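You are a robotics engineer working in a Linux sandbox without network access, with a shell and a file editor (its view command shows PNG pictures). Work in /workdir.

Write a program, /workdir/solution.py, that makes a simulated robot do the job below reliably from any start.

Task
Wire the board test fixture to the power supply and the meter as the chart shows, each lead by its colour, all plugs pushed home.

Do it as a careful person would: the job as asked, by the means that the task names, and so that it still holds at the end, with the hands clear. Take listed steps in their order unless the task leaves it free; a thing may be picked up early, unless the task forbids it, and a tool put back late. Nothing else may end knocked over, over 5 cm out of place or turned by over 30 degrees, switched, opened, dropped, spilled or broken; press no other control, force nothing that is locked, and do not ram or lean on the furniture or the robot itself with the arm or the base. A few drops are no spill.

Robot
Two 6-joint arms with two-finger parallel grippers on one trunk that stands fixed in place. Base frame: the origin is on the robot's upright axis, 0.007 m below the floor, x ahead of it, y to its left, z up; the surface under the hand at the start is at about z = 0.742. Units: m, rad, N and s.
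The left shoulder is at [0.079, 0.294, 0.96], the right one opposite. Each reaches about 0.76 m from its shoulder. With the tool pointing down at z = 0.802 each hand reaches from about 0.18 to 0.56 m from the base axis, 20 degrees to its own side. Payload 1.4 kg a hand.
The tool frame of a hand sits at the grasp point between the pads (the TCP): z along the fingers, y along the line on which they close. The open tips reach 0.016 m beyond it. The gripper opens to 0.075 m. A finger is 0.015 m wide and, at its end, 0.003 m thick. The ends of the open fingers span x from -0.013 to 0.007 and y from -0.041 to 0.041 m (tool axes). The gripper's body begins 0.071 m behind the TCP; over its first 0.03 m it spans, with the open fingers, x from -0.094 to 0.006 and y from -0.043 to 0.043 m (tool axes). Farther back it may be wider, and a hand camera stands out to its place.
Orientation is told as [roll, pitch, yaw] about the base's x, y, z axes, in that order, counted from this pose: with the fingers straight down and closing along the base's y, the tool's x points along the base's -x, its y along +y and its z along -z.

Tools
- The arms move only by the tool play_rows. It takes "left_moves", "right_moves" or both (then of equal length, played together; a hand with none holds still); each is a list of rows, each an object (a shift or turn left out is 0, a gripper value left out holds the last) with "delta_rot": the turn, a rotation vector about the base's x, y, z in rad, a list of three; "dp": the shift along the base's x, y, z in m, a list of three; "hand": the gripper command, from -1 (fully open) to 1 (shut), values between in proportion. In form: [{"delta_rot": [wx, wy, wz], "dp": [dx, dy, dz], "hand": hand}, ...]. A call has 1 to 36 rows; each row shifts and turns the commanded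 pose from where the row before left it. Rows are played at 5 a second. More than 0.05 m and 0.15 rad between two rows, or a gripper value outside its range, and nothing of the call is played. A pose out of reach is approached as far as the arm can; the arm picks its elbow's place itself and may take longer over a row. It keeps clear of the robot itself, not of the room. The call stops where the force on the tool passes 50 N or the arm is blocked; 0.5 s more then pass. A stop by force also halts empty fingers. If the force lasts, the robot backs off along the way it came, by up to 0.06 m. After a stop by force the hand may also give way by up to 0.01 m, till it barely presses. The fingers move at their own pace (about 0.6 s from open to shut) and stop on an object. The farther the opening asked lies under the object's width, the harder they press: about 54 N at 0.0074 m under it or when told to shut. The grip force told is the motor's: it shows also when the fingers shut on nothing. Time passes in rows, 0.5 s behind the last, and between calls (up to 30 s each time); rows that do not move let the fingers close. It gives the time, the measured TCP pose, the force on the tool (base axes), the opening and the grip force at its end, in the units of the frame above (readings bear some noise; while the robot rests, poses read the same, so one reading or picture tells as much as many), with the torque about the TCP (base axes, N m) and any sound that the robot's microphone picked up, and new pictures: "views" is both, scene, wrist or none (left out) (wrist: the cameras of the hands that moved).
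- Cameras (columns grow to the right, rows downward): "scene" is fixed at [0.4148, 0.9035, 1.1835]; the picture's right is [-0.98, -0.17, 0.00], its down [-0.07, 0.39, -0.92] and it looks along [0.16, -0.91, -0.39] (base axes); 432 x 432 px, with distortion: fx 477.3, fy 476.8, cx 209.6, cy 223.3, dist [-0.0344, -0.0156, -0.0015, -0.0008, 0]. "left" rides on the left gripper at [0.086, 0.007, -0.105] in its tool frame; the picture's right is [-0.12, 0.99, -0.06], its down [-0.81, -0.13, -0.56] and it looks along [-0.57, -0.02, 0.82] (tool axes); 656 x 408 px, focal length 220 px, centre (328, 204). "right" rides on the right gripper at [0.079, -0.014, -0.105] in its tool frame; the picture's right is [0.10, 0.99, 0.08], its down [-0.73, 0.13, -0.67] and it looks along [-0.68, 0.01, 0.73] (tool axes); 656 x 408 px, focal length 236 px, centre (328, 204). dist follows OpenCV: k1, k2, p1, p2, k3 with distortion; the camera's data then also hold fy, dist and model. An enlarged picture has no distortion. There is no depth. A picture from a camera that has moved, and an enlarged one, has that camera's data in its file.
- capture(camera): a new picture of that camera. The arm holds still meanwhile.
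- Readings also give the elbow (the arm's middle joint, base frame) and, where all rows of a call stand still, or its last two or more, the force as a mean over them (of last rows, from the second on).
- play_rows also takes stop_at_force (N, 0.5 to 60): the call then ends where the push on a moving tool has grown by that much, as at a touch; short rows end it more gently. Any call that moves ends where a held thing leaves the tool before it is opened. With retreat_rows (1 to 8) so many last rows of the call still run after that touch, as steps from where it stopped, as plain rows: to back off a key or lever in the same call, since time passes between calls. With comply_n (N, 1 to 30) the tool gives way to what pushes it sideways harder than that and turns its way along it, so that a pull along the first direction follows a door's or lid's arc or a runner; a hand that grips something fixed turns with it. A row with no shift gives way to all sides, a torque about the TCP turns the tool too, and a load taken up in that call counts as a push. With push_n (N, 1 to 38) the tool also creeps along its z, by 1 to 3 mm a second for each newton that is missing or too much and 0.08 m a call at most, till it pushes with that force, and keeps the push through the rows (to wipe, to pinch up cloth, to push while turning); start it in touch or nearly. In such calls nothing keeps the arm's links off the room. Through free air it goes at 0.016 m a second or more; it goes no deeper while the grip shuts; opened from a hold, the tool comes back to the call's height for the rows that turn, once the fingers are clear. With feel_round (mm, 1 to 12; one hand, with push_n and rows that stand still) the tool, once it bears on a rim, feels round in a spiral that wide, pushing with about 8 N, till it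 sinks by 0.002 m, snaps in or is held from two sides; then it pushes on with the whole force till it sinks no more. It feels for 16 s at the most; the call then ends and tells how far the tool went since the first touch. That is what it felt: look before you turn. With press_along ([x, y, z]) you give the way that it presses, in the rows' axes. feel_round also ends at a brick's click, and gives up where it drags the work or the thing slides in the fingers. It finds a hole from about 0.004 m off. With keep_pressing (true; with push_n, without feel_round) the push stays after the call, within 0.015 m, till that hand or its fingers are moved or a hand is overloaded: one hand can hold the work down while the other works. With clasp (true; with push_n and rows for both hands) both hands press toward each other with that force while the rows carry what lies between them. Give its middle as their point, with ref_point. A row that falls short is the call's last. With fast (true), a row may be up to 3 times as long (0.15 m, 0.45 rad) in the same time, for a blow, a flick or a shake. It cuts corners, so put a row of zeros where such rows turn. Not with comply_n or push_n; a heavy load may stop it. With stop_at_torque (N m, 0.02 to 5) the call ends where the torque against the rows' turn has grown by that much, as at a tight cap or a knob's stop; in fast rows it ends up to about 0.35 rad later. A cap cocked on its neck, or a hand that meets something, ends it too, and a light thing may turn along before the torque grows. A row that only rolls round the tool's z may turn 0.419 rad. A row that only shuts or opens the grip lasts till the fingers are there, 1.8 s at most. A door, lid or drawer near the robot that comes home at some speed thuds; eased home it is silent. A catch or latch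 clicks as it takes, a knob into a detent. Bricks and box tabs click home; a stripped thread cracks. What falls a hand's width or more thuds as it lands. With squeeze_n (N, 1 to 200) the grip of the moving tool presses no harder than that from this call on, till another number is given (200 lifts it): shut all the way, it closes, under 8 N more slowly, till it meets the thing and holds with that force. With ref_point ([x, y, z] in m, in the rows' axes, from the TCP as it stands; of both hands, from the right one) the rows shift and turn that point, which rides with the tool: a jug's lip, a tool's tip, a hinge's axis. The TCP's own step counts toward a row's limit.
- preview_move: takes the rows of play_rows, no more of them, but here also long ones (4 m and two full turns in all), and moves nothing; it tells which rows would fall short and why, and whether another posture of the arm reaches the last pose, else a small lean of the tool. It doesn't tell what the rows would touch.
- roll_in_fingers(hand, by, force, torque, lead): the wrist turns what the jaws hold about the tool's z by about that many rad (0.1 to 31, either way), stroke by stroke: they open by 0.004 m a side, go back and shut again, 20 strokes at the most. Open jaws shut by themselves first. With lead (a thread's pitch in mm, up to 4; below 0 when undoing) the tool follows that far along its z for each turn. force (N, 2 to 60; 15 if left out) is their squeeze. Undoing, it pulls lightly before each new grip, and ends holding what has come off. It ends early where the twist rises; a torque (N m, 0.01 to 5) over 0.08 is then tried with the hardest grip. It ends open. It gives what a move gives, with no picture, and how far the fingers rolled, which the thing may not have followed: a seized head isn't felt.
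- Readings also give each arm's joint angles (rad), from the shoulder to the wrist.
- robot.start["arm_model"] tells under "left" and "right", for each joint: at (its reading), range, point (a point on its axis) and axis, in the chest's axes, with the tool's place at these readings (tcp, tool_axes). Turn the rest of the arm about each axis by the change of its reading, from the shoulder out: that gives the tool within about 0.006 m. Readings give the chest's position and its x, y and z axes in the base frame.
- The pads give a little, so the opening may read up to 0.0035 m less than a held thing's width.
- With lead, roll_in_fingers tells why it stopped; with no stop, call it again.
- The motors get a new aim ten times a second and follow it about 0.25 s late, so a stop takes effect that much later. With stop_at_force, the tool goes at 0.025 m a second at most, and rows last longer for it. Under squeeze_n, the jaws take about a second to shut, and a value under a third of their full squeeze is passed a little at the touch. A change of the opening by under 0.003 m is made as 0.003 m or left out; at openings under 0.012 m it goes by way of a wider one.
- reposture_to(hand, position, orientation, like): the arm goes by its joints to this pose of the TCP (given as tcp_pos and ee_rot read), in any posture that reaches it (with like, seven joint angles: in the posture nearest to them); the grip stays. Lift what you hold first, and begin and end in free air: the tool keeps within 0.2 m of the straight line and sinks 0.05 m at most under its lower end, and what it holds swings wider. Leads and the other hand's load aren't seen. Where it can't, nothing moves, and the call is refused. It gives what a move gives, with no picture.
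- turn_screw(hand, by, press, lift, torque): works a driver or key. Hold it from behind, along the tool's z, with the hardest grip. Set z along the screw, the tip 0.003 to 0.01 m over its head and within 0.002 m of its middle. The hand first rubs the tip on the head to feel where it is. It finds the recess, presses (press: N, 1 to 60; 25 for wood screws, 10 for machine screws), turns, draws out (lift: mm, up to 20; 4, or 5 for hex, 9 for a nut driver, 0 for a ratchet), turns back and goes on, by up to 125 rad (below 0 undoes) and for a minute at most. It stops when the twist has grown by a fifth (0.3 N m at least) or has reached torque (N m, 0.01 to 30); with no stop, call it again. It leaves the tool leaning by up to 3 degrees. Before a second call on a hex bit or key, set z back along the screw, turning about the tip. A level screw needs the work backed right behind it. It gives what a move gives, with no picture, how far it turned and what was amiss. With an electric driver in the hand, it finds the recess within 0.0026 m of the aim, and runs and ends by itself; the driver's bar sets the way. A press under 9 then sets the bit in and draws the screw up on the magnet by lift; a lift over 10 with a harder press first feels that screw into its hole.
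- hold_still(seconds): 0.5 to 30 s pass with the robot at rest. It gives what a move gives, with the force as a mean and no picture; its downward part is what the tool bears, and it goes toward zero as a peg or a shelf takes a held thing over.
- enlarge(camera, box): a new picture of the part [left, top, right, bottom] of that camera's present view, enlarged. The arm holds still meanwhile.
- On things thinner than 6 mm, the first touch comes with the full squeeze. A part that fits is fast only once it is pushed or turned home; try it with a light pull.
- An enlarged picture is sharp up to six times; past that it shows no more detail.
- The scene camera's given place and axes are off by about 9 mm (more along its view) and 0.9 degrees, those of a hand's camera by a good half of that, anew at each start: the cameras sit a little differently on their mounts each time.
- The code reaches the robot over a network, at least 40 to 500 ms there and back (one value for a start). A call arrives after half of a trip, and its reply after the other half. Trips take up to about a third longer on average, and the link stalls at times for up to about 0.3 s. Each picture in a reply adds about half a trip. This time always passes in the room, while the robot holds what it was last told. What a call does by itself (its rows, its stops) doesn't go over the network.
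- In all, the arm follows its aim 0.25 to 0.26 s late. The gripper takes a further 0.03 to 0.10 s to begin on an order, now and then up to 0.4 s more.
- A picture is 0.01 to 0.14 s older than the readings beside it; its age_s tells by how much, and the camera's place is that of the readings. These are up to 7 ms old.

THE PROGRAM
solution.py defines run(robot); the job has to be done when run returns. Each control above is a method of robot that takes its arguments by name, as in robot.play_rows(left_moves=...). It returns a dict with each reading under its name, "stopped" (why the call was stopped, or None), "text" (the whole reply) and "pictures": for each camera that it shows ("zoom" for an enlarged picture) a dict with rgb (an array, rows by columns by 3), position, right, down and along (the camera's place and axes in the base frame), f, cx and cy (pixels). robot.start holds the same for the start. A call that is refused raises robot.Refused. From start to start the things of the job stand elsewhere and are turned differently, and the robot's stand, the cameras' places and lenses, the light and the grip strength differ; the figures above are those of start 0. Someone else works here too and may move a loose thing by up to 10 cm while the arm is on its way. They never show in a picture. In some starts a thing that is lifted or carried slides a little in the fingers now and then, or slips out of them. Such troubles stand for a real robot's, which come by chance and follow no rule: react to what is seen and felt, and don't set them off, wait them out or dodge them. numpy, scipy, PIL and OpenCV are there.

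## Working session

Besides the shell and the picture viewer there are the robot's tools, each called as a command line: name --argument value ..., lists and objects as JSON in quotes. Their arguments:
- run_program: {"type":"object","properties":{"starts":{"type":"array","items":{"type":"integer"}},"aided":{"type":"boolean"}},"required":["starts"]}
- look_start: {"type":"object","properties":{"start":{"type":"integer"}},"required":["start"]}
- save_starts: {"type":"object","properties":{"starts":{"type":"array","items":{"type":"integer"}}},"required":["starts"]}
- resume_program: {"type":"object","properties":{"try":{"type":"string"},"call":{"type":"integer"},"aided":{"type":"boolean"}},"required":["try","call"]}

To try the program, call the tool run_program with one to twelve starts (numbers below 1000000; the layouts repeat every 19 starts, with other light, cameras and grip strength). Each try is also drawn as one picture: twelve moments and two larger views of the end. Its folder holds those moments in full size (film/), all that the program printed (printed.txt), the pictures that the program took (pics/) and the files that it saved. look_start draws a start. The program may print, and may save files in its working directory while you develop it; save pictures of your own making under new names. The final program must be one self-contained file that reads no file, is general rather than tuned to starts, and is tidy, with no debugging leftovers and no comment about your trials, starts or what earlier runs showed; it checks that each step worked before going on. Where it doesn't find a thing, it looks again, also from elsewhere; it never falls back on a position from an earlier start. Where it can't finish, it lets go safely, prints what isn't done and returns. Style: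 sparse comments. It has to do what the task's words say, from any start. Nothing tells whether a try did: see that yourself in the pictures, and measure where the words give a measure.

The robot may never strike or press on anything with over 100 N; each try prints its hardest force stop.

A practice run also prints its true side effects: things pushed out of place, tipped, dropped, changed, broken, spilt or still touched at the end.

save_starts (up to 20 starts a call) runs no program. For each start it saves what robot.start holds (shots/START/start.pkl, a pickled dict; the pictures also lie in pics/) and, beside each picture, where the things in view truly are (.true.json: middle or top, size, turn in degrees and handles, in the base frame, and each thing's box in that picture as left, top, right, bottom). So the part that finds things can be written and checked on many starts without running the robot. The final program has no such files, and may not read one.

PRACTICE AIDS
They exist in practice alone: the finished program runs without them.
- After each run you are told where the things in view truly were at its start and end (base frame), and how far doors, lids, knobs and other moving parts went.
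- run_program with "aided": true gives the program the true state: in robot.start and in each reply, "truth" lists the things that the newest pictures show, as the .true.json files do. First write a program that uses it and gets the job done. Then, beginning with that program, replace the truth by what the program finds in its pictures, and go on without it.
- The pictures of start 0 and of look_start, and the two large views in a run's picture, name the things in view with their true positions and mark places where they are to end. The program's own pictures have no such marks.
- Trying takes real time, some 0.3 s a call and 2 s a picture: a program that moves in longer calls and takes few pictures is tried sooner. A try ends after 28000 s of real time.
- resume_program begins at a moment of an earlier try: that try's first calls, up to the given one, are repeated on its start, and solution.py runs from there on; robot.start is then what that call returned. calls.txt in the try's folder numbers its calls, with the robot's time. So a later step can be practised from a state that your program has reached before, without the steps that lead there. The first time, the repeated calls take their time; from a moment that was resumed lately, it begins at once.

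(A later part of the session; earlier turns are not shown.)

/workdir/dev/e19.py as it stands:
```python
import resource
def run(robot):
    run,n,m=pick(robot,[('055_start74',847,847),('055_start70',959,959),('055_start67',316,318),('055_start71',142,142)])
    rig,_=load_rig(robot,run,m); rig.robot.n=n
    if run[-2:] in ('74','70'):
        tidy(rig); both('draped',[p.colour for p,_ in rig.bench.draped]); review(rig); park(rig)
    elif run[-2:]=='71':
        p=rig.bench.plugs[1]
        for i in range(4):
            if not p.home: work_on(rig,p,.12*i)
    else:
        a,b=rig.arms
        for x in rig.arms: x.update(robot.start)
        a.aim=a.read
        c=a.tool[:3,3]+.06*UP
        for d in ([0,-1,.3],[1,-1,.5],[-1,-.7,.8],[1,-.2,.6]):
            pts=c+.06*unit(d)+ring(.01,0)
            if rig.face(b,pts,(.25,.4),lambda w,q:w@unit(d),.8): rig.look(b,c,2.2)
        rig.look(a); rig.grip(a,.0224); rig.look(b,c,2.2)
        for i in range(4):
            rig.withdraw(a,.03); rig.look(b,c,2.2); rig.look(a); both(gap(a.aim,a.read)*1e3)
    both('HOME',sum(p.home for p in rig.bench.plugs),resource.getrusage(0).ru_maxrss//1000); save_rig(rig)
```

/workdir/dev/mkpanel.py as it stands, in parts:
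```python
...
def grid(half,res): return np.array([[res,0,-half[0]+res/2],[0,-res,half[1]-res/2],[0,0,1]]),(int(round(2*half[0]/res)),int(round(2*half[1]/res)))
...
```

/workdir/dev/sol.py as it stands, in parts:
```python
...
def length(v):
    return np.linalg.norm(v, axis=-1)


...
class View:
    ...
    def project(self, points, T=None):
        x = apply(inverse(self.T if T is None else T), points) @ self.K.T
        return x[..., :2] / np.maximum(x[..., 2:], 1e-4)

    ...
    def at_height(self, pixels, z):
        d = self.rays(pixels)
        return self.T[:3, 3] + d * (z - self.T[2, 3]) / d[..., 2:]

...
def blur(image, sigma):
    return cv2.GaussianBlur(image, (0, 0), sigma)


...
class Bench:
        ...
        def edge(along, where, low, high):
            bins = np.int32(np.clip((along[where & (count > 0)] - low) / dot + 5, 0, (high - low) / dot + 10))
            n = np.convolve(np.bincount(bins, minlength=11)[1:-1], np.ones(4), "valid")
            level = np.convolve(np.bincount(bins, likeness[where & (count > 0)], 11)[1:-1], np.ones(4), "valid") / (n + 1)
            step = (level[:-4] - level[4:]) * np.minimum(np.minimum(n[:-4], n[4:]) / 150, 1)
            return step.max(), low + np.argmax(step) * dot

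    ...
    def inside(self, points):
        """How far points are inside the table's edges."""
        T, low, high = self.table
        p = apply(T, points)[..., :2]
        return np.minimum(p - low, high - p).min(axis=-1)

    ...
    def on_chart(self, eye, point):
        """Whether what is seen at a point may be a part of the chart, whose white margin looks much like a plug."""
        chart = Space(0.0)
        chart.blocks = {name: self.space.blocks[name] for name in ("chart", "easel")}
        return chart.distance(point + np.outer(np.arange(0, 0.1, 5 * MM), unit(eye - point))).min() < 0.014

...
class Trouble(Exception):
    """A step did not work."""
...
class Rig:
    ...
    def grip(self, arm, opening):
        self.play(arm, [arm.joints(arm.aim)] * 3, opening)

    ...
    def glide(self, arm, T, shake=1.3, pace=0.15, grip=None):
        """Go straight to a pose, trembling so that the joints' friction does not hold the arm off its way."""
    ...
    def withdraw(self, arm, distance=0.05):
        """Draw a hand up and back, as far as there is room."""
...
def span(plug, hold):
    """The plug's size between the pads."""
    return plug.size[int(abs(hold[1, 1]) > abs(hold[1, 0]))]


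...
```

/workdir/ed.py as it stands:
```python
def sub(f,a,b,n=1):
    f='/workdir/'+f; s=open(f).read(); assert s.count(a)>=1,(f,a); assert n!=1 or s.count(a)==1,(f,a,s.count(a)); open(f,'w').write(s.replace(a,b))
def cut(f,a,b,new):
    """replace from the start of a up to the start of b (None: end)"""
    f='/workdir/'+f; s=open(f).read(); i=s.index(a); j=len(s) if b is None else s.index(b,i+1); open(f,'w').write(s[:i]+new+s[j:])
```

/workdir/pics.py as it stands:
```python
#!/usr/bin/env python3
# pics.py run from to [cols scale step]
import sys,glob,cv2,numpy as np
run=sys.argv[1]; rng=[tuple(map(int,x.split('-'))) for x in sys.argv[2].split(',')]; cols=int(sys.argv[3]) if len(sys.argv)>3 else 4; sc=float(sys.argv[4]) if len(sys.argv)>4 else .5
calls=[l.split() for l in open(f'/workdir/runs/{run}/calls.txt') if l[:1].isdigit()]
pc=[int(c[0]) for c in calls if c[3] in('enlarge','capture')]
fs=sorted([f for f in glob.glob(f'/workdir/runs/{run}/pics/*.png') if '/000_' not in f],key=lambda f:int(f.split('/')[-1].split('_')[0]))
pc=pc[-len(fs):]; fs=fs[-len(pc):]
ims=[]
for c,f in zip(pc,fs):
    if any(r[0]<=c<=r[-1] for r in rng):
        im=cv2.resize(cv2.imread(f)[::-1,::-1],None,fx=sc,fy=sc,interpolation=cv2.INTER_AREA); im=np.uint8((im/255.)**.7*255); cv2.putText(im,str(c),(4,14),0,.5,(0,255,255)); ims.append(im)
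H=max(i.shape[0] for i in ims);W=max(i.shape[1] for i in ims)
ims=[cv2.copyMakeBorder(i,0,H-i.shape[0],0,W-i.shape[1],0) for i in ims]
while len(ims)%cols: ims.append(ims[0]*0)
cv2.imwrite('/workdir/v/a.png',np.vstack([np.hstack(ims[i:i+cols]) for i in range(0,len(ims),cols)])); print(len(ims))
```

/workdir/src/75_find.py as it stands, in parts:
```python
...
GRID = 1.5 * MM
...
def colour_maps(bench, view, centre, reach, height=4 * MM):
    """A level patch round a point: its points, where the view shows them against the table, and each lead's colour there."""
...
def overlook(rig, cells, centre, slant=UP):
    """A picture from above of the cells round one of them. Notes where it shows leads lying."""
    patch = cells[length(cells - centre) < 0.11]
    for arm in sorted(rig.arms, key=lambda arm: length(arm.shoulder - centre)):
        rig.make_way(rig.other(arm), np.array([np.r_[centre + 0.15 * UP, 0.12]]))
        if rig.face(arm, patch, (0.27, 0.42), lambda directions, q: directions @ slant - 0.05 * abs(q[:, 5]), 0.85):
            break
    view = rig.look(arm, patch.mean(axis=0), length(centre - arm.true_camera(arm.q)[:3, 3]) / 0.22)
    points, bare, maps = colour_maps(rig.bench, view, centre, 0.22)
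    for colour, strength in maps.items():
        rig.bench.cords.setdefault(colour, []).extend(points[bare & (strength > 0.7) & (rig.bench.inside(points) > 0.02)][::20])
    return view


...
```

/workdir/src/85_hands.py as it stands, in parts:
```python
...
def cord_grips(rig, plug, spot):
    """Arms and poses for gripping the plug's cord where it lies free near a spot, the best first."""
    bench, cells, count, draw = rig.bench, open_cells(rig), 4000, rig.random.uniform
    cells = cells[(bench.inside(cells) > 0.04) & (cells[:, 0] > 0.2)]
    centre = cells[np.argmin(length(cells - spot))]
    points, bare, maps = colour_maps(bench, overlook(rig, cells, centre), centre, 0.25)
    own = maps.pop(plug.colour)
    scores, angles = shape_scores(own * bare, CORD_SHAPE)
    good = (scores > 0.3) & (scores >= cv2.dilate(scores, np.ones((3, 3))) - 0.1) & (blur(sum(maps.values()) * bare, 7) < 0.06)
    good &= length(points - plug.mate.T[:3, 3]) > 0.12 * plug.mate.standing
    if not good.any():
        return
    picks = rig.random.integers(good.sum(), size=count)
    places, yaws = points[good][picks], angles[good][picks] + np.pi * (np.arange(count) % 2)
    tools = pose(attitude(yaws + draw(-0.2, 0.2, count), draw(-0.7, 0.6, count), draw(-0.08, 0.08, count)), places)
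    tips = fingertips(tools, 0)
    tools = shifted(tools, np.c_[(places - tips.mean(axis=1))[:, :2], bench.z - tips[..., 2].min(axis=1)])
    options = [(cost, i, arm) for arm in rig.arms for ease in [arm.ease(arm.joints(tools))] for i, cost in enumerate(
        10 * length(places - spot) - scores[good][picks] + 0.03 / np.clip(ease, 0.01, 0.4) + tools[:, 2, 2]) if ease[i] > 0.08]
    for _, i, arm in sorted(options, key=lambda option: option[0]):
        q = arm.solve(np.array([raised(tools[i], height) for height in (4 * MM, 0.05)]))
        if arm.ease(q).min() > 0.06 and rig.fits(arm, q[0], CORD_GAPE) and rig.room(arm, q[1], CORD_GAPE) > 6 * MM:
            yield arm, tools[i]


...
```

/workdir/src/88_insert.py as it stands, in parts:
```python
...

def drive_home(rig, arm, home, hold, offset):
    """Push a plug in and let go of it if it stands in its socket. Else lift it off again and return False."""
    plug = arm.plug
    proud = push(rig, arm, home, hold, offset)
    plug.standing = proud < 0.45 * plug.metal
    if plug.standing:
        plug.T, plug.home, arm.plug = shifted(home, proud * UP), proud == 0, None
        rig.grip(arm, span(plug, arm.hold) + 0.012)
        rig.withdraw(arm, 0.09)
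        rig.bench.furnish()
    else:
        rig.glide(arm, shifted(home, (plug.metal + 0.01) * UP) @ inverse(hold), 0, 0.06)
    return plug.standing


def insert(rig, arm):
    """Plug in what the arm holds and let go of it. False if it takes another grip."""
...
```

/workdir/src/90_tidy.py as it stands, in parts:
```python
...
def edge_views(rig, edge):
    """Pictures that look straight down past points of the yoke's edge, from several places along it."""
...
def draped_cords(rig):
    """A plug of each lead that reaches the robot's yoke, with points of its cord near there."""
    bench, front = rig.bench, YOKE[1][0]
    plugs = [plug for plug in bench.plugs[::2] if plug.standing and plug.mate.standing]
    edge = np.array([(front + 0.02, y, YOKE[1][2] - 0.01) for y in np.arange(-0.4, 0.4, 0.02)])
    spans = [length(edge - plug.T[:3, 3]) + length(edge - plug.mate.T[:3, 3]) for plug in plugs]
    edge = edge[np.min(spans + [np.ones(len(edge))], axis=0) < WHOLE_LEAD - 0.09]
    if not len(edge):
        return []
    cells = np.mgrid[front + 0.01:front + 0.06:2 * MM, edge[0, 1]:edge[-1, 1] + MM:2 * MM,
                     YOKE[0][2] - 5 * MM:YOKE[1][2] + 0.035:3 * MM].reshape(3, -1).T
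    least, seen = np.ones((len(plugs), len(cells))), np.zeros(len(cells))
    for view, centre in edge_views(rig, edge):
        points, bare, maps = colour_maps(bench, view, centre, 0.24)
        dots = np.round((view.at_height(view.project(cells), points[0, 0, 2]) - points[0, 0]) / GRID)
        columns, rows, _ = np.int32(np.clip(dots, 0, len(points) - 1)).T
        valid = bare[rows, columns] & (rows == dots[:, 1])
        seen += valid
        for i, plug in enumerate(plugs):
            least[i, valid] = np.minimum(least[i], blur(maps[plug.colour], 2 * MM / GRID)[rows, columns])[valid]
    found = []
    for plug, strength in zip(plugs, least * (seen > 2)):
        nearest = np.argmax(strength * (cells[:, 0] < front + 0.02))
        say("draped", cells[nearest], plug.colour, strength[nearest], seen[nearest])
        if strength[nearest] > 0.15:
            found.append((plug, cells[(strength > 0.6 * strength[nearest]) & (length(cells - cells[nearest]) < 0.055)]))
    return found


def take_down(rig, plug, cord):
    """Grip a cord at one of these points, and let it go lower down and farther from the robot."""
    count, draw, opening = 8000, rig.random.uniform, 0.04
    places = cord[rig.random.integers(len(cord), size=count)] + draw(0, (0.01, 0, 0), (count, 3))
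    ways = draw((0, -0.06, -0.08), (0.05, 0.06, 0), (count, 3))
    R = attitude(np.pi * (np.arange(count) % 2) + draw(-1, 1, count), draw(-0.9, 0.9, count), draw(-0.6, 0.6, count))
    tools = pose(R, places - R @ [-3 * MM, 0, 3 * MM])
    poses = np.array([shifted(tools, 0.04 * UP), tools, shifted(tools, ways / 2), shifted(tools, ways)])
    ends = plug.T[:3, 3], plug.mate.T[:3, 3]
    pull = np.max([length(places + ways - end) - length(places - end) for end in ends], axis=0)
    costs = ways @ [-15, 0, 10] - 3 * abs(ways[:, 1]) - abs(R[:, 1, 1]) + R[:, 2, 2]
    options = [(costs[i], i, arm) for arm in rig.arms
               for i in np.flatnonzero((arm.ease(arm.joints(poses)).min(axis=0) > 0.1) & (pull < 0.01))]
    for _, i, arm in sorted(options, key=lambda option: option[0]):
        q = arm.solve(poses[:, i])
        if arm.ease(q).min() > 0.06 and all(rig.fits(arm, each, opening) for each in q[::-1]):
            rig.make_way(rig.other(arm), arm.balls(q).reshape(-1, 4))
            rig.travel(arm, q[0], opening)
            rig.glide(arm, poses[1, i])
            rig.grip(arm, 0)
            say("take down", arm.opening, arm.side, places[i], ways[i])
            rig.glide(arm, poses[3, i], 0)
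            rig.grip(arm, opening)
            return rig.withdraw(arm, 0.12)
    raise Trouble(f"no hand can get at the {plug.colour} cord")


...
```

View /workdir/v/a.png

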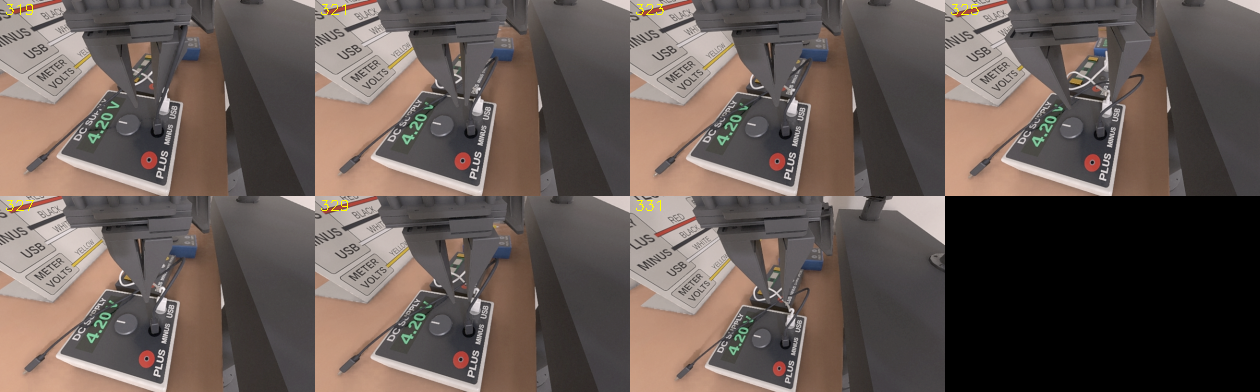

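```bash
cd /workdir; grep -n "YOKE" src/*.py; grep -n "draped" runs/056_start74/printed.txt runs/057*/printed.txt runs/056_start74/log.txt runs/057*/log.txt | head -40; cat dev/dbg.py | head -120
```

```text
src/38_shape.py:8:YOKE = (-0.1, -0.44, 0.795), (0.156, 0.44, 0.848)
src/38_shape.py:61:        self.put("yoke", pose(), *YOKE)
src/90_tidy.py:20:    bench, front = rig.bench, YOKE[1][0]
src/90_tidy.py:22:    edge = np.array([(front + 0.02, y, YOKE[1][2] - 0.01) for y in np.arange(-0.4, 0.4, 0.02)])
src/90_tidy.py:28:                     YOKE[0][2] - 5 * MM:YOKE[1][2] + 0.035:3 * MM].reshape(3, -1).T
runs/056_start74/printed.txt:1:draped ['black']
runs/056_start74/log.txt:1:    draped [ 166. -200.  790.] white 0.0 5.0
runs/056_start74/log.txt:2:    draped [ 168. -200.  799.] black 0.9937834143638611 4.0
runs/056_start74/log.txt:3:    draped [ 166. -200.  790.] red 0.0 5.0
runs/056_start74/log.txt:4:    draped [168. -36. 859.] yellow 0.8411247134208679 6.0
runs/056_start74/log.txt:6:    draped [ 166. -200.  790.] white 0.0 5.0
runs/056_start74/log.txt:7:    draped [168. 288. 856.] black 0.9997236132621765 3.0
runs/056_start74/log.txt:8:    draped [ 166. -200.  790.] red 0.0 5.0
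runs/056_start74/log.txt:9:    draped [174. -40. 790.] yellow 6.235936211851367e-08 7.0
runs/056_start74/log.txt:11:    draped [ 166. -200.  790.] white 0.0 4.0
runs/056_start74/log.txt:12:    draped [168. 260. 862.] black 0.9997116923332214 3.0
runs/056_start74/log.txt:13:    draped [ 166. -200.  790.] red 0.0 4.0
runs/056_start74/log.txt:14:    draped [174. -42. 790.] yellow 9.739508641359862e-06 6.0
runs/056_start74/log.txt:16:    draped [ 166. -200.  790.] white 0.0 5.0
runs/056_start74/log.txt:17:    draped [168. 300. 829.] black 0.9995109438896179 3.0
runs/056_start74/log.txt:18:    draped [ 166. -200.  790.] red 0.0 5.0
runs/056_start74/log.txt:19:    draped [174. -40. 790.] yellow 1.7870721791268807e-08 7.0
runs/056_start74/log.txt:20:draped ['black']
from sol import *
import pickle, time
np.set_printoptions(precision=4, suppress=True, linewidth=200)
class Spy:
    def __init__(s, robot):
        s.r = robot; s.start = robot.start; s.Refused = robot.Refused; s.n = 0; s.truth = robot.start.get('truth'); s.all = {}; s.t = robot.start.get('t', 0); s.c = time.process_time()
    def __getattr__(s, name):
        def f(**k):
            t0 = time.time(); c0 = time.process_time(); s.n += 1; r = getattr(s.r, name)(**k)
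            st = [f.name for f in traceback.extract_stack()[:-1] if f.name not in ('run', 'wire', 'work_on', 'call', 'play', 'look', '<module>', 'main', 'plug_in', 'pick_up', 'insert')][-3:]
            lag = ''
            if name == 'play_rows':
                fr = sys._getframe(2).f_locals
                if 'aims' in fr:
                    a = fr['arm']; R = Rotation.from_euler('xyz', r[a.side + '_ee_rot']).as_matrix() @ DOWN
                    lag = f"{a.side[0]}{'*' if a.plug else ''} {len(fr['rows'])} " + str(np.int32(np.nan_to_num(a.joints(fr['aims'][fr['first'] + len(fr['rows'])]) - a.joints(pose(R, r[a.side + '_tcp_pos']))) * 1e3))
            TIMES.write(f"{s.n} {name} cpu {c0 - s.c:.1f} real {time.time() - t0:.1f} sim {r.get('t', s.t) - s.t:.1f} {'>'.join(st)} {lag}\n"); TIMES.flush(); s.t = r.get('t', s.t); s.c = time.process_time()
            if r.get('truth'):
                s.truth = r['truth']
                for t in s.truth: s.all[(t['name'], tuple(np.round(t['centre'], 2)))] = t
            x = [l for l in r['text'].split('\n') if not l.startswith(('t:', 'left_', 'right_', 'chest', 'head', 'taken', 'left joints', 'right joints')) and 'times; it has' not in l and 'stops so far' not in l]
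            if x: print('   #', s.n, x)
            return r
        return f
def thing(T, name, i=0): return [t for t in T if name in t['name']][i]
def tool_at(p, yaw=0, tilt=0, lean=0): return pose(rz(yaw * DEG) @ ry(-tilt * DEG) @ rx(lean * DEG) @ DOWN, p)
def save_rig(rig, extra=None):
    r = rig.robot; rig.robot = None; sg = rig.bench.sightings; rig.bench.sightings = []; P = rig.bench.panels
    rig.bench.panels = {n: p.place for n, p in P.items()}
    reply, rig.reply = rig.reply, {k: v for k, v in rig.reply.items() if k != 'pictures'}
    for a in rig.arms: a.lens.smooth = a.lens.rgb = None
    pickle.dump((rig, extra), open(f'rig{r.n}.pkl', 'wb')); rig.robot = r; rig.bench.sightings = sg; rig.bench.panels = P; print('saved at', r.n)
def load_rig(robot, run, n):
    rig, extra = pickle.load(open(f'/workdir/runs/{run}/rig{n}.pkl', 'rb'))
    if robot: rig.robot = Spy(robot); rig.robot.n = n
    for k, place in rig.bench.panels.items(): rig.bench.panels[k] = Panel(k); rig.bench.panels[k].place = place
    rig.bench.__dict__.setdefault('draped',[])
    for p in rig.bench.plugs: p.__dict__.setdefault('snapped',p.home); p.__dict__.setdefault('pushed_from',np.array([-1.,0,0]))
    return rig, extra
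def truth_map(rig, T):
    A = np.array([thing(T, n)['centre'][:2] for n in CASES]); B = np.array([rig.bench.panels[n].place[:2] for n in CASES])
    a = (A - A.mean(0)) @ [1, 1j]; b = (B - B.mean(0)) @ [1, 1j]; R = rz(np.angle((b * a.conj()).sum()))
    return pose(R, np.r_[B.mean(0), rig.bench.z] - R @ np.r_[A.mean(0), thing(T, 'fixture')['foot_top_z'][0]])
def plug_truth(rig, a, name):
    rig.robot.capture(camera=a.side)
    t = min([t for t in rig.robot.truth if name in t['name']], key=lambda t: np.linalg.norm(apply(rig.W, t['centre']) - a.tool[:3, 3]))
    print('  n', rig.robot.n, 'plug', t['centre'], 'in tool', (apply(inverse(a.tool) @ rig.W, t['centre']) * 1000).round(1), 'yaw', t['yaw'], 'tilt', t['tilt'], 'tool tilt', round(np.arccos(-a.tool[2, 2]) / DEG, 1), 'w', a.opening, 'F', a.force, rig.reply[a.side + '_grip_force'])
    return t
def strip(v):
    import copy; v = copy.copy(v); v.side = v.arm.side; v.tool = v.arm.true_tool(v.q); v.arm = None; v.grey = v.smooth = None; return v
def unstrip(v): v.smooth = blur(np.float32(v.rgb), .7); v.grey = v.rgb.max(axis=2).astype(np.float32); return v
def tri(pairs):
    A = np.zeros((3, 3)); b = np.zeros(3)
    for v, uv in pairs:
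        d = v.rays(uv); M = np.eye(3) - np.outer(d, d); A += M; b += M @ v.T[:3, 3]
    return np.linalg.solve(A, b)
def show(name, ims, cols=1):
    H = max(i.shape[0] for i in ims); W = max(i.shape[1] for i in ims)
    ims = [np.dstack([i] * 3) if i.ndim == 2 else i for i in ims]
    ims = [np.pad(np.clip(i, 0, 255).astype(np.uint8), ((0, H - i.shape[0]), (0, W - i.shape[1]), (0, 0))) for i in ims]
    while len(ims) % cols: ims.append(ims[0] * 0)
    cv2.imwrite(f'/workdir/v/{name}.png', np.vstack([np.hstack(ims[i:i + cols]) for i in range(0, len(ims), cols)])[..., ::-1])
import glob
def datas():
    for f in sorted(glob.glob('/workdir/runs/*/data.pkl')): yield f.split('/')[-2], pickle.load(open(f, 'rb'))
def rig_of(run): return load_rig(None, run, int(glob.glob(f'/workdir/runs/{run}/rig*.pkl')[0].split('rig')[-1][:-4]))[0]
def overlay(v, plug, T, size=300, out=300, T0=None):
    k = out / size; c = v.project(apply(T, [0, 0, -.008])); im = cv2.resize(cv2.getRectSubPix(v.rgb, (size, size), tuple(np.clip(c,0,v.size-1))), (out, out), interpolation=cv2.INTER_CUBIC if k > 1 else cv2.INTER_AREA); c=np.clip(c,0,v.size-1)
    for TT, col in ((T0, (0, 0, 255)), (T, (0, 255, 0))):
        if TT is None: continue
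        for u in np.int32(np.round((v.project(apply(TT, plug.outline(v, TT)[0])) - c) * k + (out - 1) / 2)):
            if 0 <= u.min() and u.max() < out: im[u[1], u[0]] = col
    return im
def lying(p, h): return pose(rz(h) @ ry(np.pi / 2), p) @ pose(p=(0, 0, .012))
WIRING={'red':[('supply','PLUS'),('fixture','PLUS')],'black':[('supply','MINUS'),('fixture','MINUS')],'white':[('supply','USB'),('fixture','CHARGE')],'yellow':[('meter','VOLTS'),('fixture','PROBE')]}
def mkplugs(rig):
    out=[]
    for c,ss in WIRING.items():
        a,b=[Plug(c,s,rig.bench.scale) for s in ss]; a.mate,b.mate=b,a; out+=[a,b]
    return out
def hs(h): return f'a{np.arctan2(h[0,2],h[2,2])/DEG:.0f} r{np.arctan2(h[1,0],h[1,1])/DEG:.0f} p{(h[:3,3]*1e3).round(1)}'
import sol
LOG=[]
def hook(name, plug, views, T0, T, shown):
    d=gap(pose(), inverse(T0)@T); print(f'  {len(LOG)} {name} {plug.colour} d',(d[:3]*1e3).round(1),(d[3:]/DEG).round(1),'q',shown.round(2))
    LOG.append((name,plug.colour,plug.socket,[strip(v) for v in views],T0,T,shown)); pickle.dump(LOG[-1],open(f'fit{len(LOG)-1:03d}.pkl','wb')); LOG[-1]=None
sol.HOOK=hook
def fits(run,sel=None,cols=6,out=210,scale=1.0):
    ims=[]
    try: scale=rig_of(run).bench.scale
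    except Exception: pass
    for f in sorted(glob.glob(f'/workdir/runs/{run}/fit*.pkl')):
        if sel is not None and int(f[-7:-4]) not in sel: continue
        name,c,s,vs,T0,T,q=pickle.load(open(f,'rb')); pl=Plug(c,s,scale)
        for v in vs:
            unstrip(v); im=overlay(v,pl,T,int(min(400,.075*v.f/length(v.eye-T[:3,3]))),out)[::-1,::-1].copy(); cv2.putText(im,f'{f[-7:-4]} {name} {v.side[0]}',(2,12),0,.4,(255,255,0)); ims.append(im)
    show('a',ims,cols)
def true_plug(rig,p,pick=0):
    T=list(rig.robot.all.values()) or rig.T0; W=rig.W
    c=[t for t in rig.T0 if t['name']==p.colour+' plug' and (p.kind=='banana' or (t['size'][0]>.0142)==(p.kind=='USB'))]
    t=sorted(c,key=lambda t:t['centre'][1])[pick]; return lying(apply(W,t['centre']),(t['yaw']+90)*DEG)@pose(rz(np.pi))

import builtins, sys, traceback
VERB=open('log.txt','w') if '/runs/' in __import__('os').getcwd() or not __import__('os').getcwd().startswith('/workdir') else sys.stdout
TIMES=open('times.txt' if VERB is not sys.stdout else '/dev/null','w')
def log(*a): builtins.print(*a,file=VERB,flush=True)
def both(*a): builtins.print(*a); log(*a)
print=log
def say(a,p,*r): log('   ',a,(np.array(p)*1e3).round(1),*r)
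def stage(rig,x):
    if isinstance(x,Plug): both(f'@{rig.robot.n} t{rig.reply["t"]:.0f} {x.colour[0]}>{x.socket[0][0]}{x.socket[1]}')
    else: log(f' @{rig.robot.n}',x.side,x.end,hs(x.hold),'w',x.opening,'cover',round(cover_of(x)*1e3,1))
    save_rig(rig)
sol.say,sol.stage,sol.print=say,stage,both
import json
def picmap(run):
    calls=[l.split() for l in open(f'/workdir/runs/{run}/calls.txt') if l[:1].isdigit()]
    pc=[int(c[0]) for c in calls if c[3] in('enlarge','capture')]
    fs=sorted([f for f in glob.glob(f'/workdir/runs/{run}/pics/*.png') if '/000_' not in f],key=lambda f:int(f.split('/')[-1].split('_')[0]))
    return dict(zip(pc[-len(fs):],fs[-len(pc):]))
```

```bash
cd /workdir; grep -n "COLOURS\|CORD_GAPE" src/*.py | head -8; cat > /tmp/p.py <<'E'
import sys; sys.path.insert(0,'/workdir')
from ed import *
cut('src/90_tidy.py','    cells = np.mgrid[front','def take_down','''    grid = np.mgrid[front + 0.01:front + 0.075:2 * MM, edge[0, 1]:edge[-1, 1] + MM:2 * MM,
                    YOKE[0][2] - 5 * MM:YOKE[1][2] + 0.035:3 * MM]
    cells, least, seen = grid.reshape(3, -1).T, {}, 0
    for view, centre in edge_views(rig, edge):
        points, bare, maps = colour_maps(bench, view, centre, 0.24)
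        dots = np.round((view.at_height(view.project(cells), points[0, 0, 2]) - points[0, 0]) / GRID)
        columns, rows, _ = np.int32(np.clip(dots, 0, len(points) - 1)).T
        valid = bare[rows, columns] & (rows == dots[:, 1])
        seen = seen + valid
        for colour, strength in maps.items():
            least[colour] = np.minimum(least.get(colour, 1), np.where(valid, blur(strength, 2 * MM / GRID)[rows, columns], 1))
    if not least:
        raise Trouble("the robot's yoke can't be seen")
    # The yoke is as black as a cord, and may reach a little farther than reckoned.
    dark = ((least["black"] > 0.1) & (seen > 2)).reshape(grid[0].shape).any(axis=2)
    solid = (cv2.blur(np.float32(dark), (41, 1)) > 0.4)[..., None] & (grid[0] < front + 0.03)
    ahead = (grid[0] - np.where(solid, grid[0] + 3 * MM, front + 9 * MM).max(axis=0)).ravel()
    found = []
    for plug in plugs:
        strength = least[plug.colour] * (seen > 2) * (ahead > 0)
        nearest = np.argmax(strength * (ahead < 0.01))
        say("draped", cells[nearest], plug.colour, strength[nearest], seen[nearest])
        if strength[nearest] > 0.15 and ahead[nearest] < 0.01:
            found.append((plug, cells[(strength > 0.6 * strength[nearest]) & (length(cells - cells[nearest]) < 0.055)]))
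    return found


''')
sub('src/88_insert.py','''        rig.grip(arm, span(plug, arm.hold) + 0.012)
        rig.withdraw(arm, 0.09)
''','''        leave(rig, arm, span(plug, arm.hold) + 0.012)
''')
sub('src/88_insert.py','''def drive_home(''','''def leave(rig, arm, opening):
    """Let go and draw back. Nearly shutting the fingers on the way drops a cord that hangs over their bases."""
    rig.grip(arm, opening)
    tool = arm.tool
    rig.withdraw(arm, 0.05)
    if length((arm.tool - tool)[:3, 3]) > 0.022:
        rig.glide(arm, arm.tool, grip=7 * MM)
        rig.grip(arm, IDLE)
    rig.withdraw(arm, 0.05)


def drive_home(''')
sub('src/75_find.py','''        rig.bench.cords.setdefault(colour, []).extend(points[bare & (strength > 0.7) & (rig.bench.inside(points) > 0.02)][::20])
''','''        marks = points[bare & (strength > 0.7) & (rig.bench.inside(points) > 0.02)][::20]
        rig.bench.cords.setdefault(colour, []).extend(mark for mark in marks if not rig.bench.on_chart(view.eye, mark))
''')
sub('src/85_hands.py','''    points, bare, maps = colour_maps(bench, overlook(rig, cells, centre), centre, 0.25)
''','''    view = overlook(rig, cells, centre)
    points, bare, maps = colour_maps(bench, view, centre, 0.25)
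''')
sub('src/85_hands.py','''    if not good.any():
        return
    picks''','''    good[good] = [not bench.on_chart(view.eye, point) for point in points[good]]
    if not good.any():
        return
    picks''')
E
cat ed.py; python3 /tmp/p.py; ./exp.sh e19.py; sed -n 15,55p src/90_tidy.py
```

```text
src/80_plan.py:9:GAPE, CORD_GAPE = 18 * MM, 32 * MM
src/85_hands.py:227:        if arm.ease(q).min() > 0.06 and rig.fits(arm, q[0], CORD_GAPE) and rig.room(arm, q[1], CORD_GAPE) > 6 * MM:
src/85_hands.py:242:    rig.travel(arm, above, CORD_GAPE)
def sub(f,a,b,n=1):
    f='/workdir/'+f; s=open(f).read(); assert s.count(a)>=1,(f,a); assert n!=1 or s.count(a)==1,(f,a,s.count(a)); open(f,'w').write(s.replace(a,b))
def cut(f,a,b,new):
    """replace from the start of a up to the start of b (None: end)"""
    f='/workdir/'+f; s=open(f).read(); i=s.index(a); j=len(s) if b is None else s.index(b,i+1); open(f,'w').write(s[:i]+new+s[j:])
    return views


def draped_cords(rig):
    """A plug of each lead that reaches the robot's yoke, with points of its cord near there."""
    bench, front = rig.bench, YOKE[1][0]
    plugs = [plug for plug in bench.plugs[::2] if plug.standing and plug.mate.standing]
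    edge = np.array([(front + 0.02, y, YOKE[1][2] - 0.01) for y in np.arange(-0.4, 0.4, 0.02)])
    spans = [length(edge - plug.T[:3, 3]) + length(edge - plug.mate.T[:3, 3]) for plug in plugs]
    edge = edge[np.min(spans + [np.ones(len(edge))], axis=0) < WHOLE_LEAD - 0.09]
    if not len(edge):
        return []
    grid = np.mgrid[front + 0.01:front + 0.075:2 * MM, edge[0, 1]:edge[-1, 1] + MM:2 * MM,
                    YOKE[0][2] - 5 * MM:YOKE[1][2] + 0.035:3 * MM]
    cells, least, seen = grid.reshape(3, -1).T, {}, 0
    for view, centre in edge_views(rig, edge):
        points, bare, maps = colour_maps(bench, view, centre, 0.24)
        dots = np.round((view.at_height(view.project(cells), points[0, 0, 2]) - points[0, 0]) / GRID)
        columns, rows, _ = np.int32(np.clip(dots, 0, len(points) - 1)).T
        valid = bare[rows, columns] & (rows == dots[:, 1])
        seen = seen + valid
        for colour, strength in maps.items():
            least[colour] = np.minimum(least.get(colour, 1), np.where(valid, blur(strength, 2 * MM / GRID)[rows, columns], 1))
    if not least:
        raise Trouble("the robot's yoke can't be seen")
    # The yoke is as black as a cord, and may reach a little farther than reckoned.
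    dark = ((least["black"] > 0.1) & (seen > 2)).reshape(grid[0].shape).any(axis=2)
    solid = (cv2.blur(np.float32(dark), (41, 1)) > 0.4)[..., None] & (grid[0] < front + 0.03)
    ahead = (grid[0] - np.where(solid, grid[0] + 3 * MM, front + 9 * MM).max(axis=0)).ravel()
    found = []
    for plug in plugs:
        strength = least[plug.colour] * (seen > 2) * (ahead > 0)
        nearest = np.argmax(strength * (ahead < 0.01))
        say("draped", cells[nearest], plug.colour, strength[nearest], seen[nearest])
        if strength[nearest] > 0.15 and ahead[nearest] < 0.01:
            found.append((plug, cells[(strength > 0.6 * strength[nearest]) & (length(cells - cells[nearest]) < 0.055)]))
    return found


def take_down(rig, plug, cord):
    """Grip a cord at one of these points, and let it go lower down and farther from the robot."""
```

resume_program --try "055_start74" --call 847

```text
start 74: the program ran to its end; ended at 1653 s after 99 calls; force stops 0; side effects: none; picture: runs/061_start74/film.png
truly, at the start (base frame, m): red test lead middle [0.302, 0.502, 0.734]; red plug middle [0.234, 0.516, 0.735], turned 38.0 degrees; black test lead middle [0.554, 0.344, 0.732]; black plug middle [0.423, 0.36, 0.735], turned 77.0 degrees; black plug middle [0.445, 0.429, 0.735], turned 58.0 degrees; white test lead middle [0.315, -0.275, 0.732]; white plug middle [0.209, -0.216, 0.733], turned 57.0 degrees; yellow test lead middle [0.515, -0.403, 0.733]; yellow plug middle [0.384, -0.368, 0.735], turned 84.0 degrees; yellow plug middle [0.419, -0.349, 0.735], turned 27.0 degrees; bench meter middle [0.333, -0.117, 0.753], turned -84.0 degrees; bench power supply middle [0.378, 0.252, 0.757], turned -90.0 degrees; board test fixture middle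 [0.311, 0.052, 0.748], turned -89.0 degrees; wiring chart middle [0.578, 0.069, 0.855], turned -90.0 degrees
truly, at the end (base frame, m): red test lead middle [0.323, 0.198, 0.799]; red plug middle [0.33, 0.294, 0.793], turned -62.0 degrees; red plug middle [0.28, 0.114, 0.773], turned -150.0 degrees; black test lead middle [0.263, 0.176, 0.784]; black plug middle [0.28, 0.072, 0.773], turned 46.0 degrees; black plug middle [0.33, 0.252, 0.793], turned -40.0 degrees; white test lead middle [0.307, 0.126, 0.787]; white plug middle [0.33, 0.211, 0.795], turned 1.0 degrees; white plug middle [0.28, 0.03, 0.777], turned 178.0 degrees; yellow test lead middle [0.24, -0.058, 0.776]; yellow plug middle [0.282, -0.011, 0.773], turned 136.0 degrees; yellow plug middle [0.281, -0.101, 0.785], turned 59.0 degrees; bench meter middle [0.333, -0.117, 0.753], turned -84.0 degrees; bench power supply middle [0.378, 0.252, 0.757], turned -90.0 degrees; board test fixture middle [0.311, 0.052, 0.748], turned -89.0 degrees; wiring chart middle [0.578, 0.069, 0.855], turned -90.0 degrees
draped []
HOME 8 239
```

resume_program --try "055_start71" --call 142

```text
start 71: the program ran to its end; ended at 756 s after 186 calls; force stops 0; side effects: none; picture: runs/062_start71/film.png
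truly, at the start (base frame, m): red test lead middle [0.608, 0.339, 0.745]; red plug middle [0.482, 0.375, 0.747], turned 65.0 degrees; red plug middle [0.5, 0.415, 0.747], turned 65.0 degrees; black test lead middle [0.594, 0.307, 0.748]; black plug middle [0.456, 0.284, 0.748], turned 60.0 degrees; black plug middle [0.509, 0.284, 0.748], turned 155.0 degrees; white test lead middle [0.527, -0.316, 0.744]; white plug middle [0.397, -0.28, 0.746], turned 46.0 degrees; white plug middle [0.453, -0.222, 0.746], turned 95.0 degrees; yellow test lead middle [0.638, -0.471, 0.746]; yellow plug middle [0.549, -0.419, 0.747], turned 27.0 degrees; yellow plug middle [0.507, -0.461, 0.748], turned 108.0 degrees; board test fixture middle [0.529, 0.001, 0.76], turned -79.0 degrees; bench meter middle [0.583, -0.169, 0.765], turned -63.0 degrees
truly, at the end (base frame, m): red test lead middle [0.608, 0.339, 0.745]; red plug middle [0.482, 0.375, 0.747], turned 65.0 degrees; red plug middle [0.5, 0.415, 0.747], turned 65.0 degrees; black test lead middle [0.594, 0.307, 0.748]; black plug middle [0.456, 0.284, 0.748], turned 60.0 degrees; black plug middle [0.509, 0.284, 0.748], turned 155.0 degrees; white test lead middle [0.417, -0.102, 0.761]; white plug middle [0.506, -0.024, 0.786], turned -170.0 degrees; yellow test lead middle [0.638, -0.471, 0.746]; yellow plug middle [0.549, -0.419, 0.747], turned 27.0 degrees; yellow plug middle [0.507, -0.461, 0.748], turned 108.0 degrees; bench meter middle [0.583, -0.169, 0.765], turned -63.0 degrees; board test fixture middle [0.529, 0.0, 0.76], turned -79.0 degrees; bench power supply middle [0.535, 0.189, 0.768], turned -92.0 degrees; wiring chart middle [0.821, -0.035, 0.871], turned -81.0 degrees
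@142 t302 w>sUSB
white lead to supply USB: neither the plug nor its cord can be got at
@196 t444 w>sUSB
white lead to supply USB: neither the plug nor its cord can be got at
@227 t512 w>sUSB
white lead to supply USB: could not find the plug
@281 t643 w>sUSB
white lead to supply USB: neither the plug nor its cord can be got at
HOME 1 244
```

```bash
cd /workdir; grep draped runs/061_start74/log.txt; grep -v "best" runs/062_start71/log.txt | head -30; cat lg.py; grep -n "enlarge\|capture" runs/062_start71/times.txt | awk '{print $1,$9}' | sed 's/^[0-9]*://' | tr '\n' ';' | cut -c1-2500
```

```text
    draped [ 166. -200.  790.] white 0.0 5
    draped [176. 272. 838.] black 0.0027249171 5
    draped [ 166. -200.  790.] red 0.0 5
    draped [178. -34. 853.] yellow 0.91831535 7
    draped [ 166. -200.  790.] white 0.0 4
    draped [ 176. -110.  790.] black 0.019565182 5
    draped [ 166. -200.  790.] red 0.0 4
    draped [186. -64. 790.] yellow 1.6597435e-06 6
draped []
@142 t302 w>sUSB
saved at 142
white lead to supply USB: neither the plug nor its cord can be got at
@196 t444 w>sUSB
saved at 196
white lead to supply USB: neither the plug nor its cord can be got at
@227 t512 w>sUSB
saved at 227
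    cord 2.0 right [ 0.3794 -0.1561  0.7566] [ 0.3746 -0.1559  0.7445]
white lead to supply USB: could not find the plug
@281 t643 w>sUSB
saved at 281
white lead to supply USB: neither the plug nor its cord can be got at
HOME 1 244
saved at 328
#!/usr/bin/env python3
# lg.py run [n]: the lines before each trouble
import sys,re
L=[re.sub(r' +',' ',l.rstrip()).replace('[ ','[').replace(' ]',']').replace(' best','') for l in open(f'/workdir/runs/{sys.argv[1]}/log.txt') if not l.startswith('saved')]
a=sys.argv[2] if len(sys.argv)>2 else '5'
if '-' in a:
    lo,hi=map(int,a.split('-')); on=False
    for l in L:
        m=re.match(r' ?@(\d+)',l)
        if m: on=lo<=int(m[1])<hi
        if on and not (len(sys.argv)>3 and ' q [' in l): print(l[:130])
else:
    n=int(a); last=0
    for i,l in enumerate(L):
        if l.startswith(' !'): print('\n'.join(x[:130] for x in L[max(last,i-n):i+1])); last=i+1
144 _run_code>find>overlook;146 _run_code>find>overlook;149 _run_code>find>overlook;151 _run_code>find>overlook;153 _run_code>find>overlook;154 find>recognise>close_up;156 find>recognise>close_up;158 find>recognise>close_up;160 _run_code>find>overlook;162 _run_code>find>overlook;164 _run_code>find>overlook;166 _run_code>find>overlook;167 find>recognise>close_up;169 find>recognise>close_up;171 find>recognise>close_up;173 find>recognise>close_up;174 find>recognise>close_up;175 find>recognise>close_up;177 _run_code>find>overlook;179 _run_code>find>overlook;180 find>recognise>close_up;182 _run_code>find>overlook;183 find>recognise>close_up;185 find>recognise>close_up;187 find>recognise>close_up;189 find>recognise>close_up;190 find>recognise>close_up;192 find>recognise>close_up;194 find>recognise>close_up;196 haul>cord_grips>overlook;198 _run_code>find>overlook;199 find>recognise>close_up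;201 _run_code>find>overlook;202 find>recognise>close_up;204 _run_code>find>overlook;206 _run_code>find>overlook;208 _run_code>find>overlook;210 _run_code>find>overlook;212 _run_code>find>overlook;214 _run_code>find>overlook;216 _run_code>find>overlook;217 find>recognise>close_up;219 find>recognise>close_up;221 _run_code>find>overlook;223 _run_code>find>overlook;225 _run_code>find>overlook;227 haul>cord_grips>overlook;229 _run_code>find>overlook;230 find>recognise>close_up;232 _run_code>find>overlook;234 _run_code>find>overlook;236 _run_code>find>overlook;238 _run_code>find>overlook;240 _run_code>find>overlook;241 find>recognise>close_up;243 find>recognise>close_up;245 find>recognise>close_up;247 _run_code>find>overlook;249 _run_code>find>overlook;251 _run_code>find>overlook;253 _run_code>find>overlook;255 _run_code>find>overlook;256 find>recognise>close_up;258 _run_code>find>overlook;259 find>recognise>close_up;261 find>recognise>close_up;263 find>recognise>close_up;265 find>recognise>close_up;266 find>recognise>close_up;268 haul>cord_grips>overlook;285 _run_code>find>overlook;286 find>recognise>close_up;288 _run_code>find>overlook;290 _run_code>find>overlook;292 _run_code>find>overlook;294 _run_code>find>overlook;296 _run_code>find>overlook;298 _run_code>find>overlook;300 _run_code>find>overlook;302 _run_code>find>overlook;303 find>recognise>close_up;305 find>recognise>close_up;307 find>recognise>close_up;309 find>recognise>close_up;311 find>recognise>close_up;313 find>recognise>close_up;315 _run_code>find>overlook;316 find>recognise>close_up;318 find>recognise>close_up;320 f
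```

View /workdir/runs/062_start71/film.png

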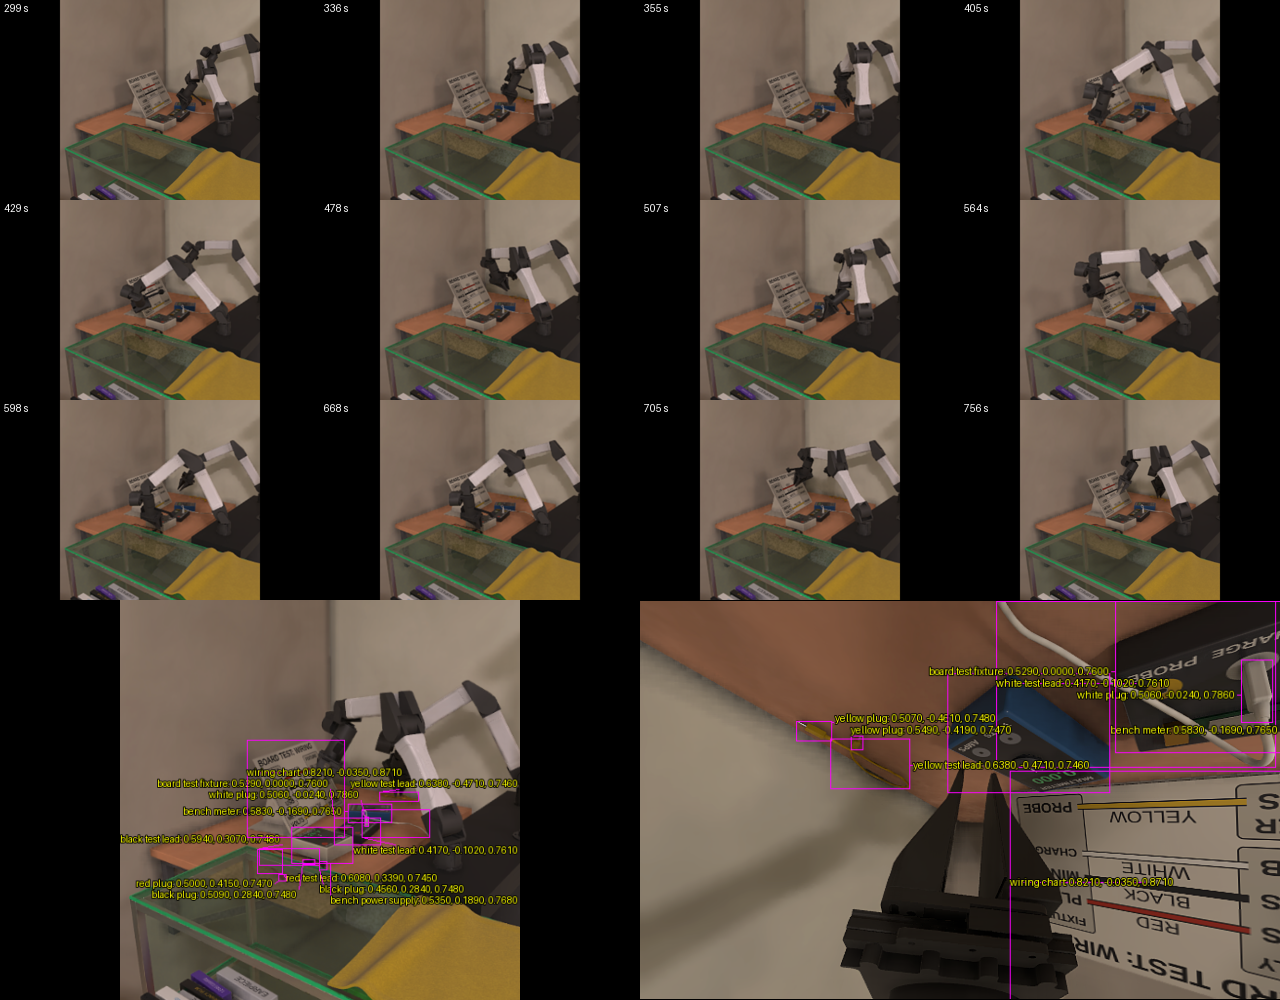

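```bash
cd /workdir; ./pics.py 062_start71 144,196,227,268,285,328 3 .64
```

```text
6
```

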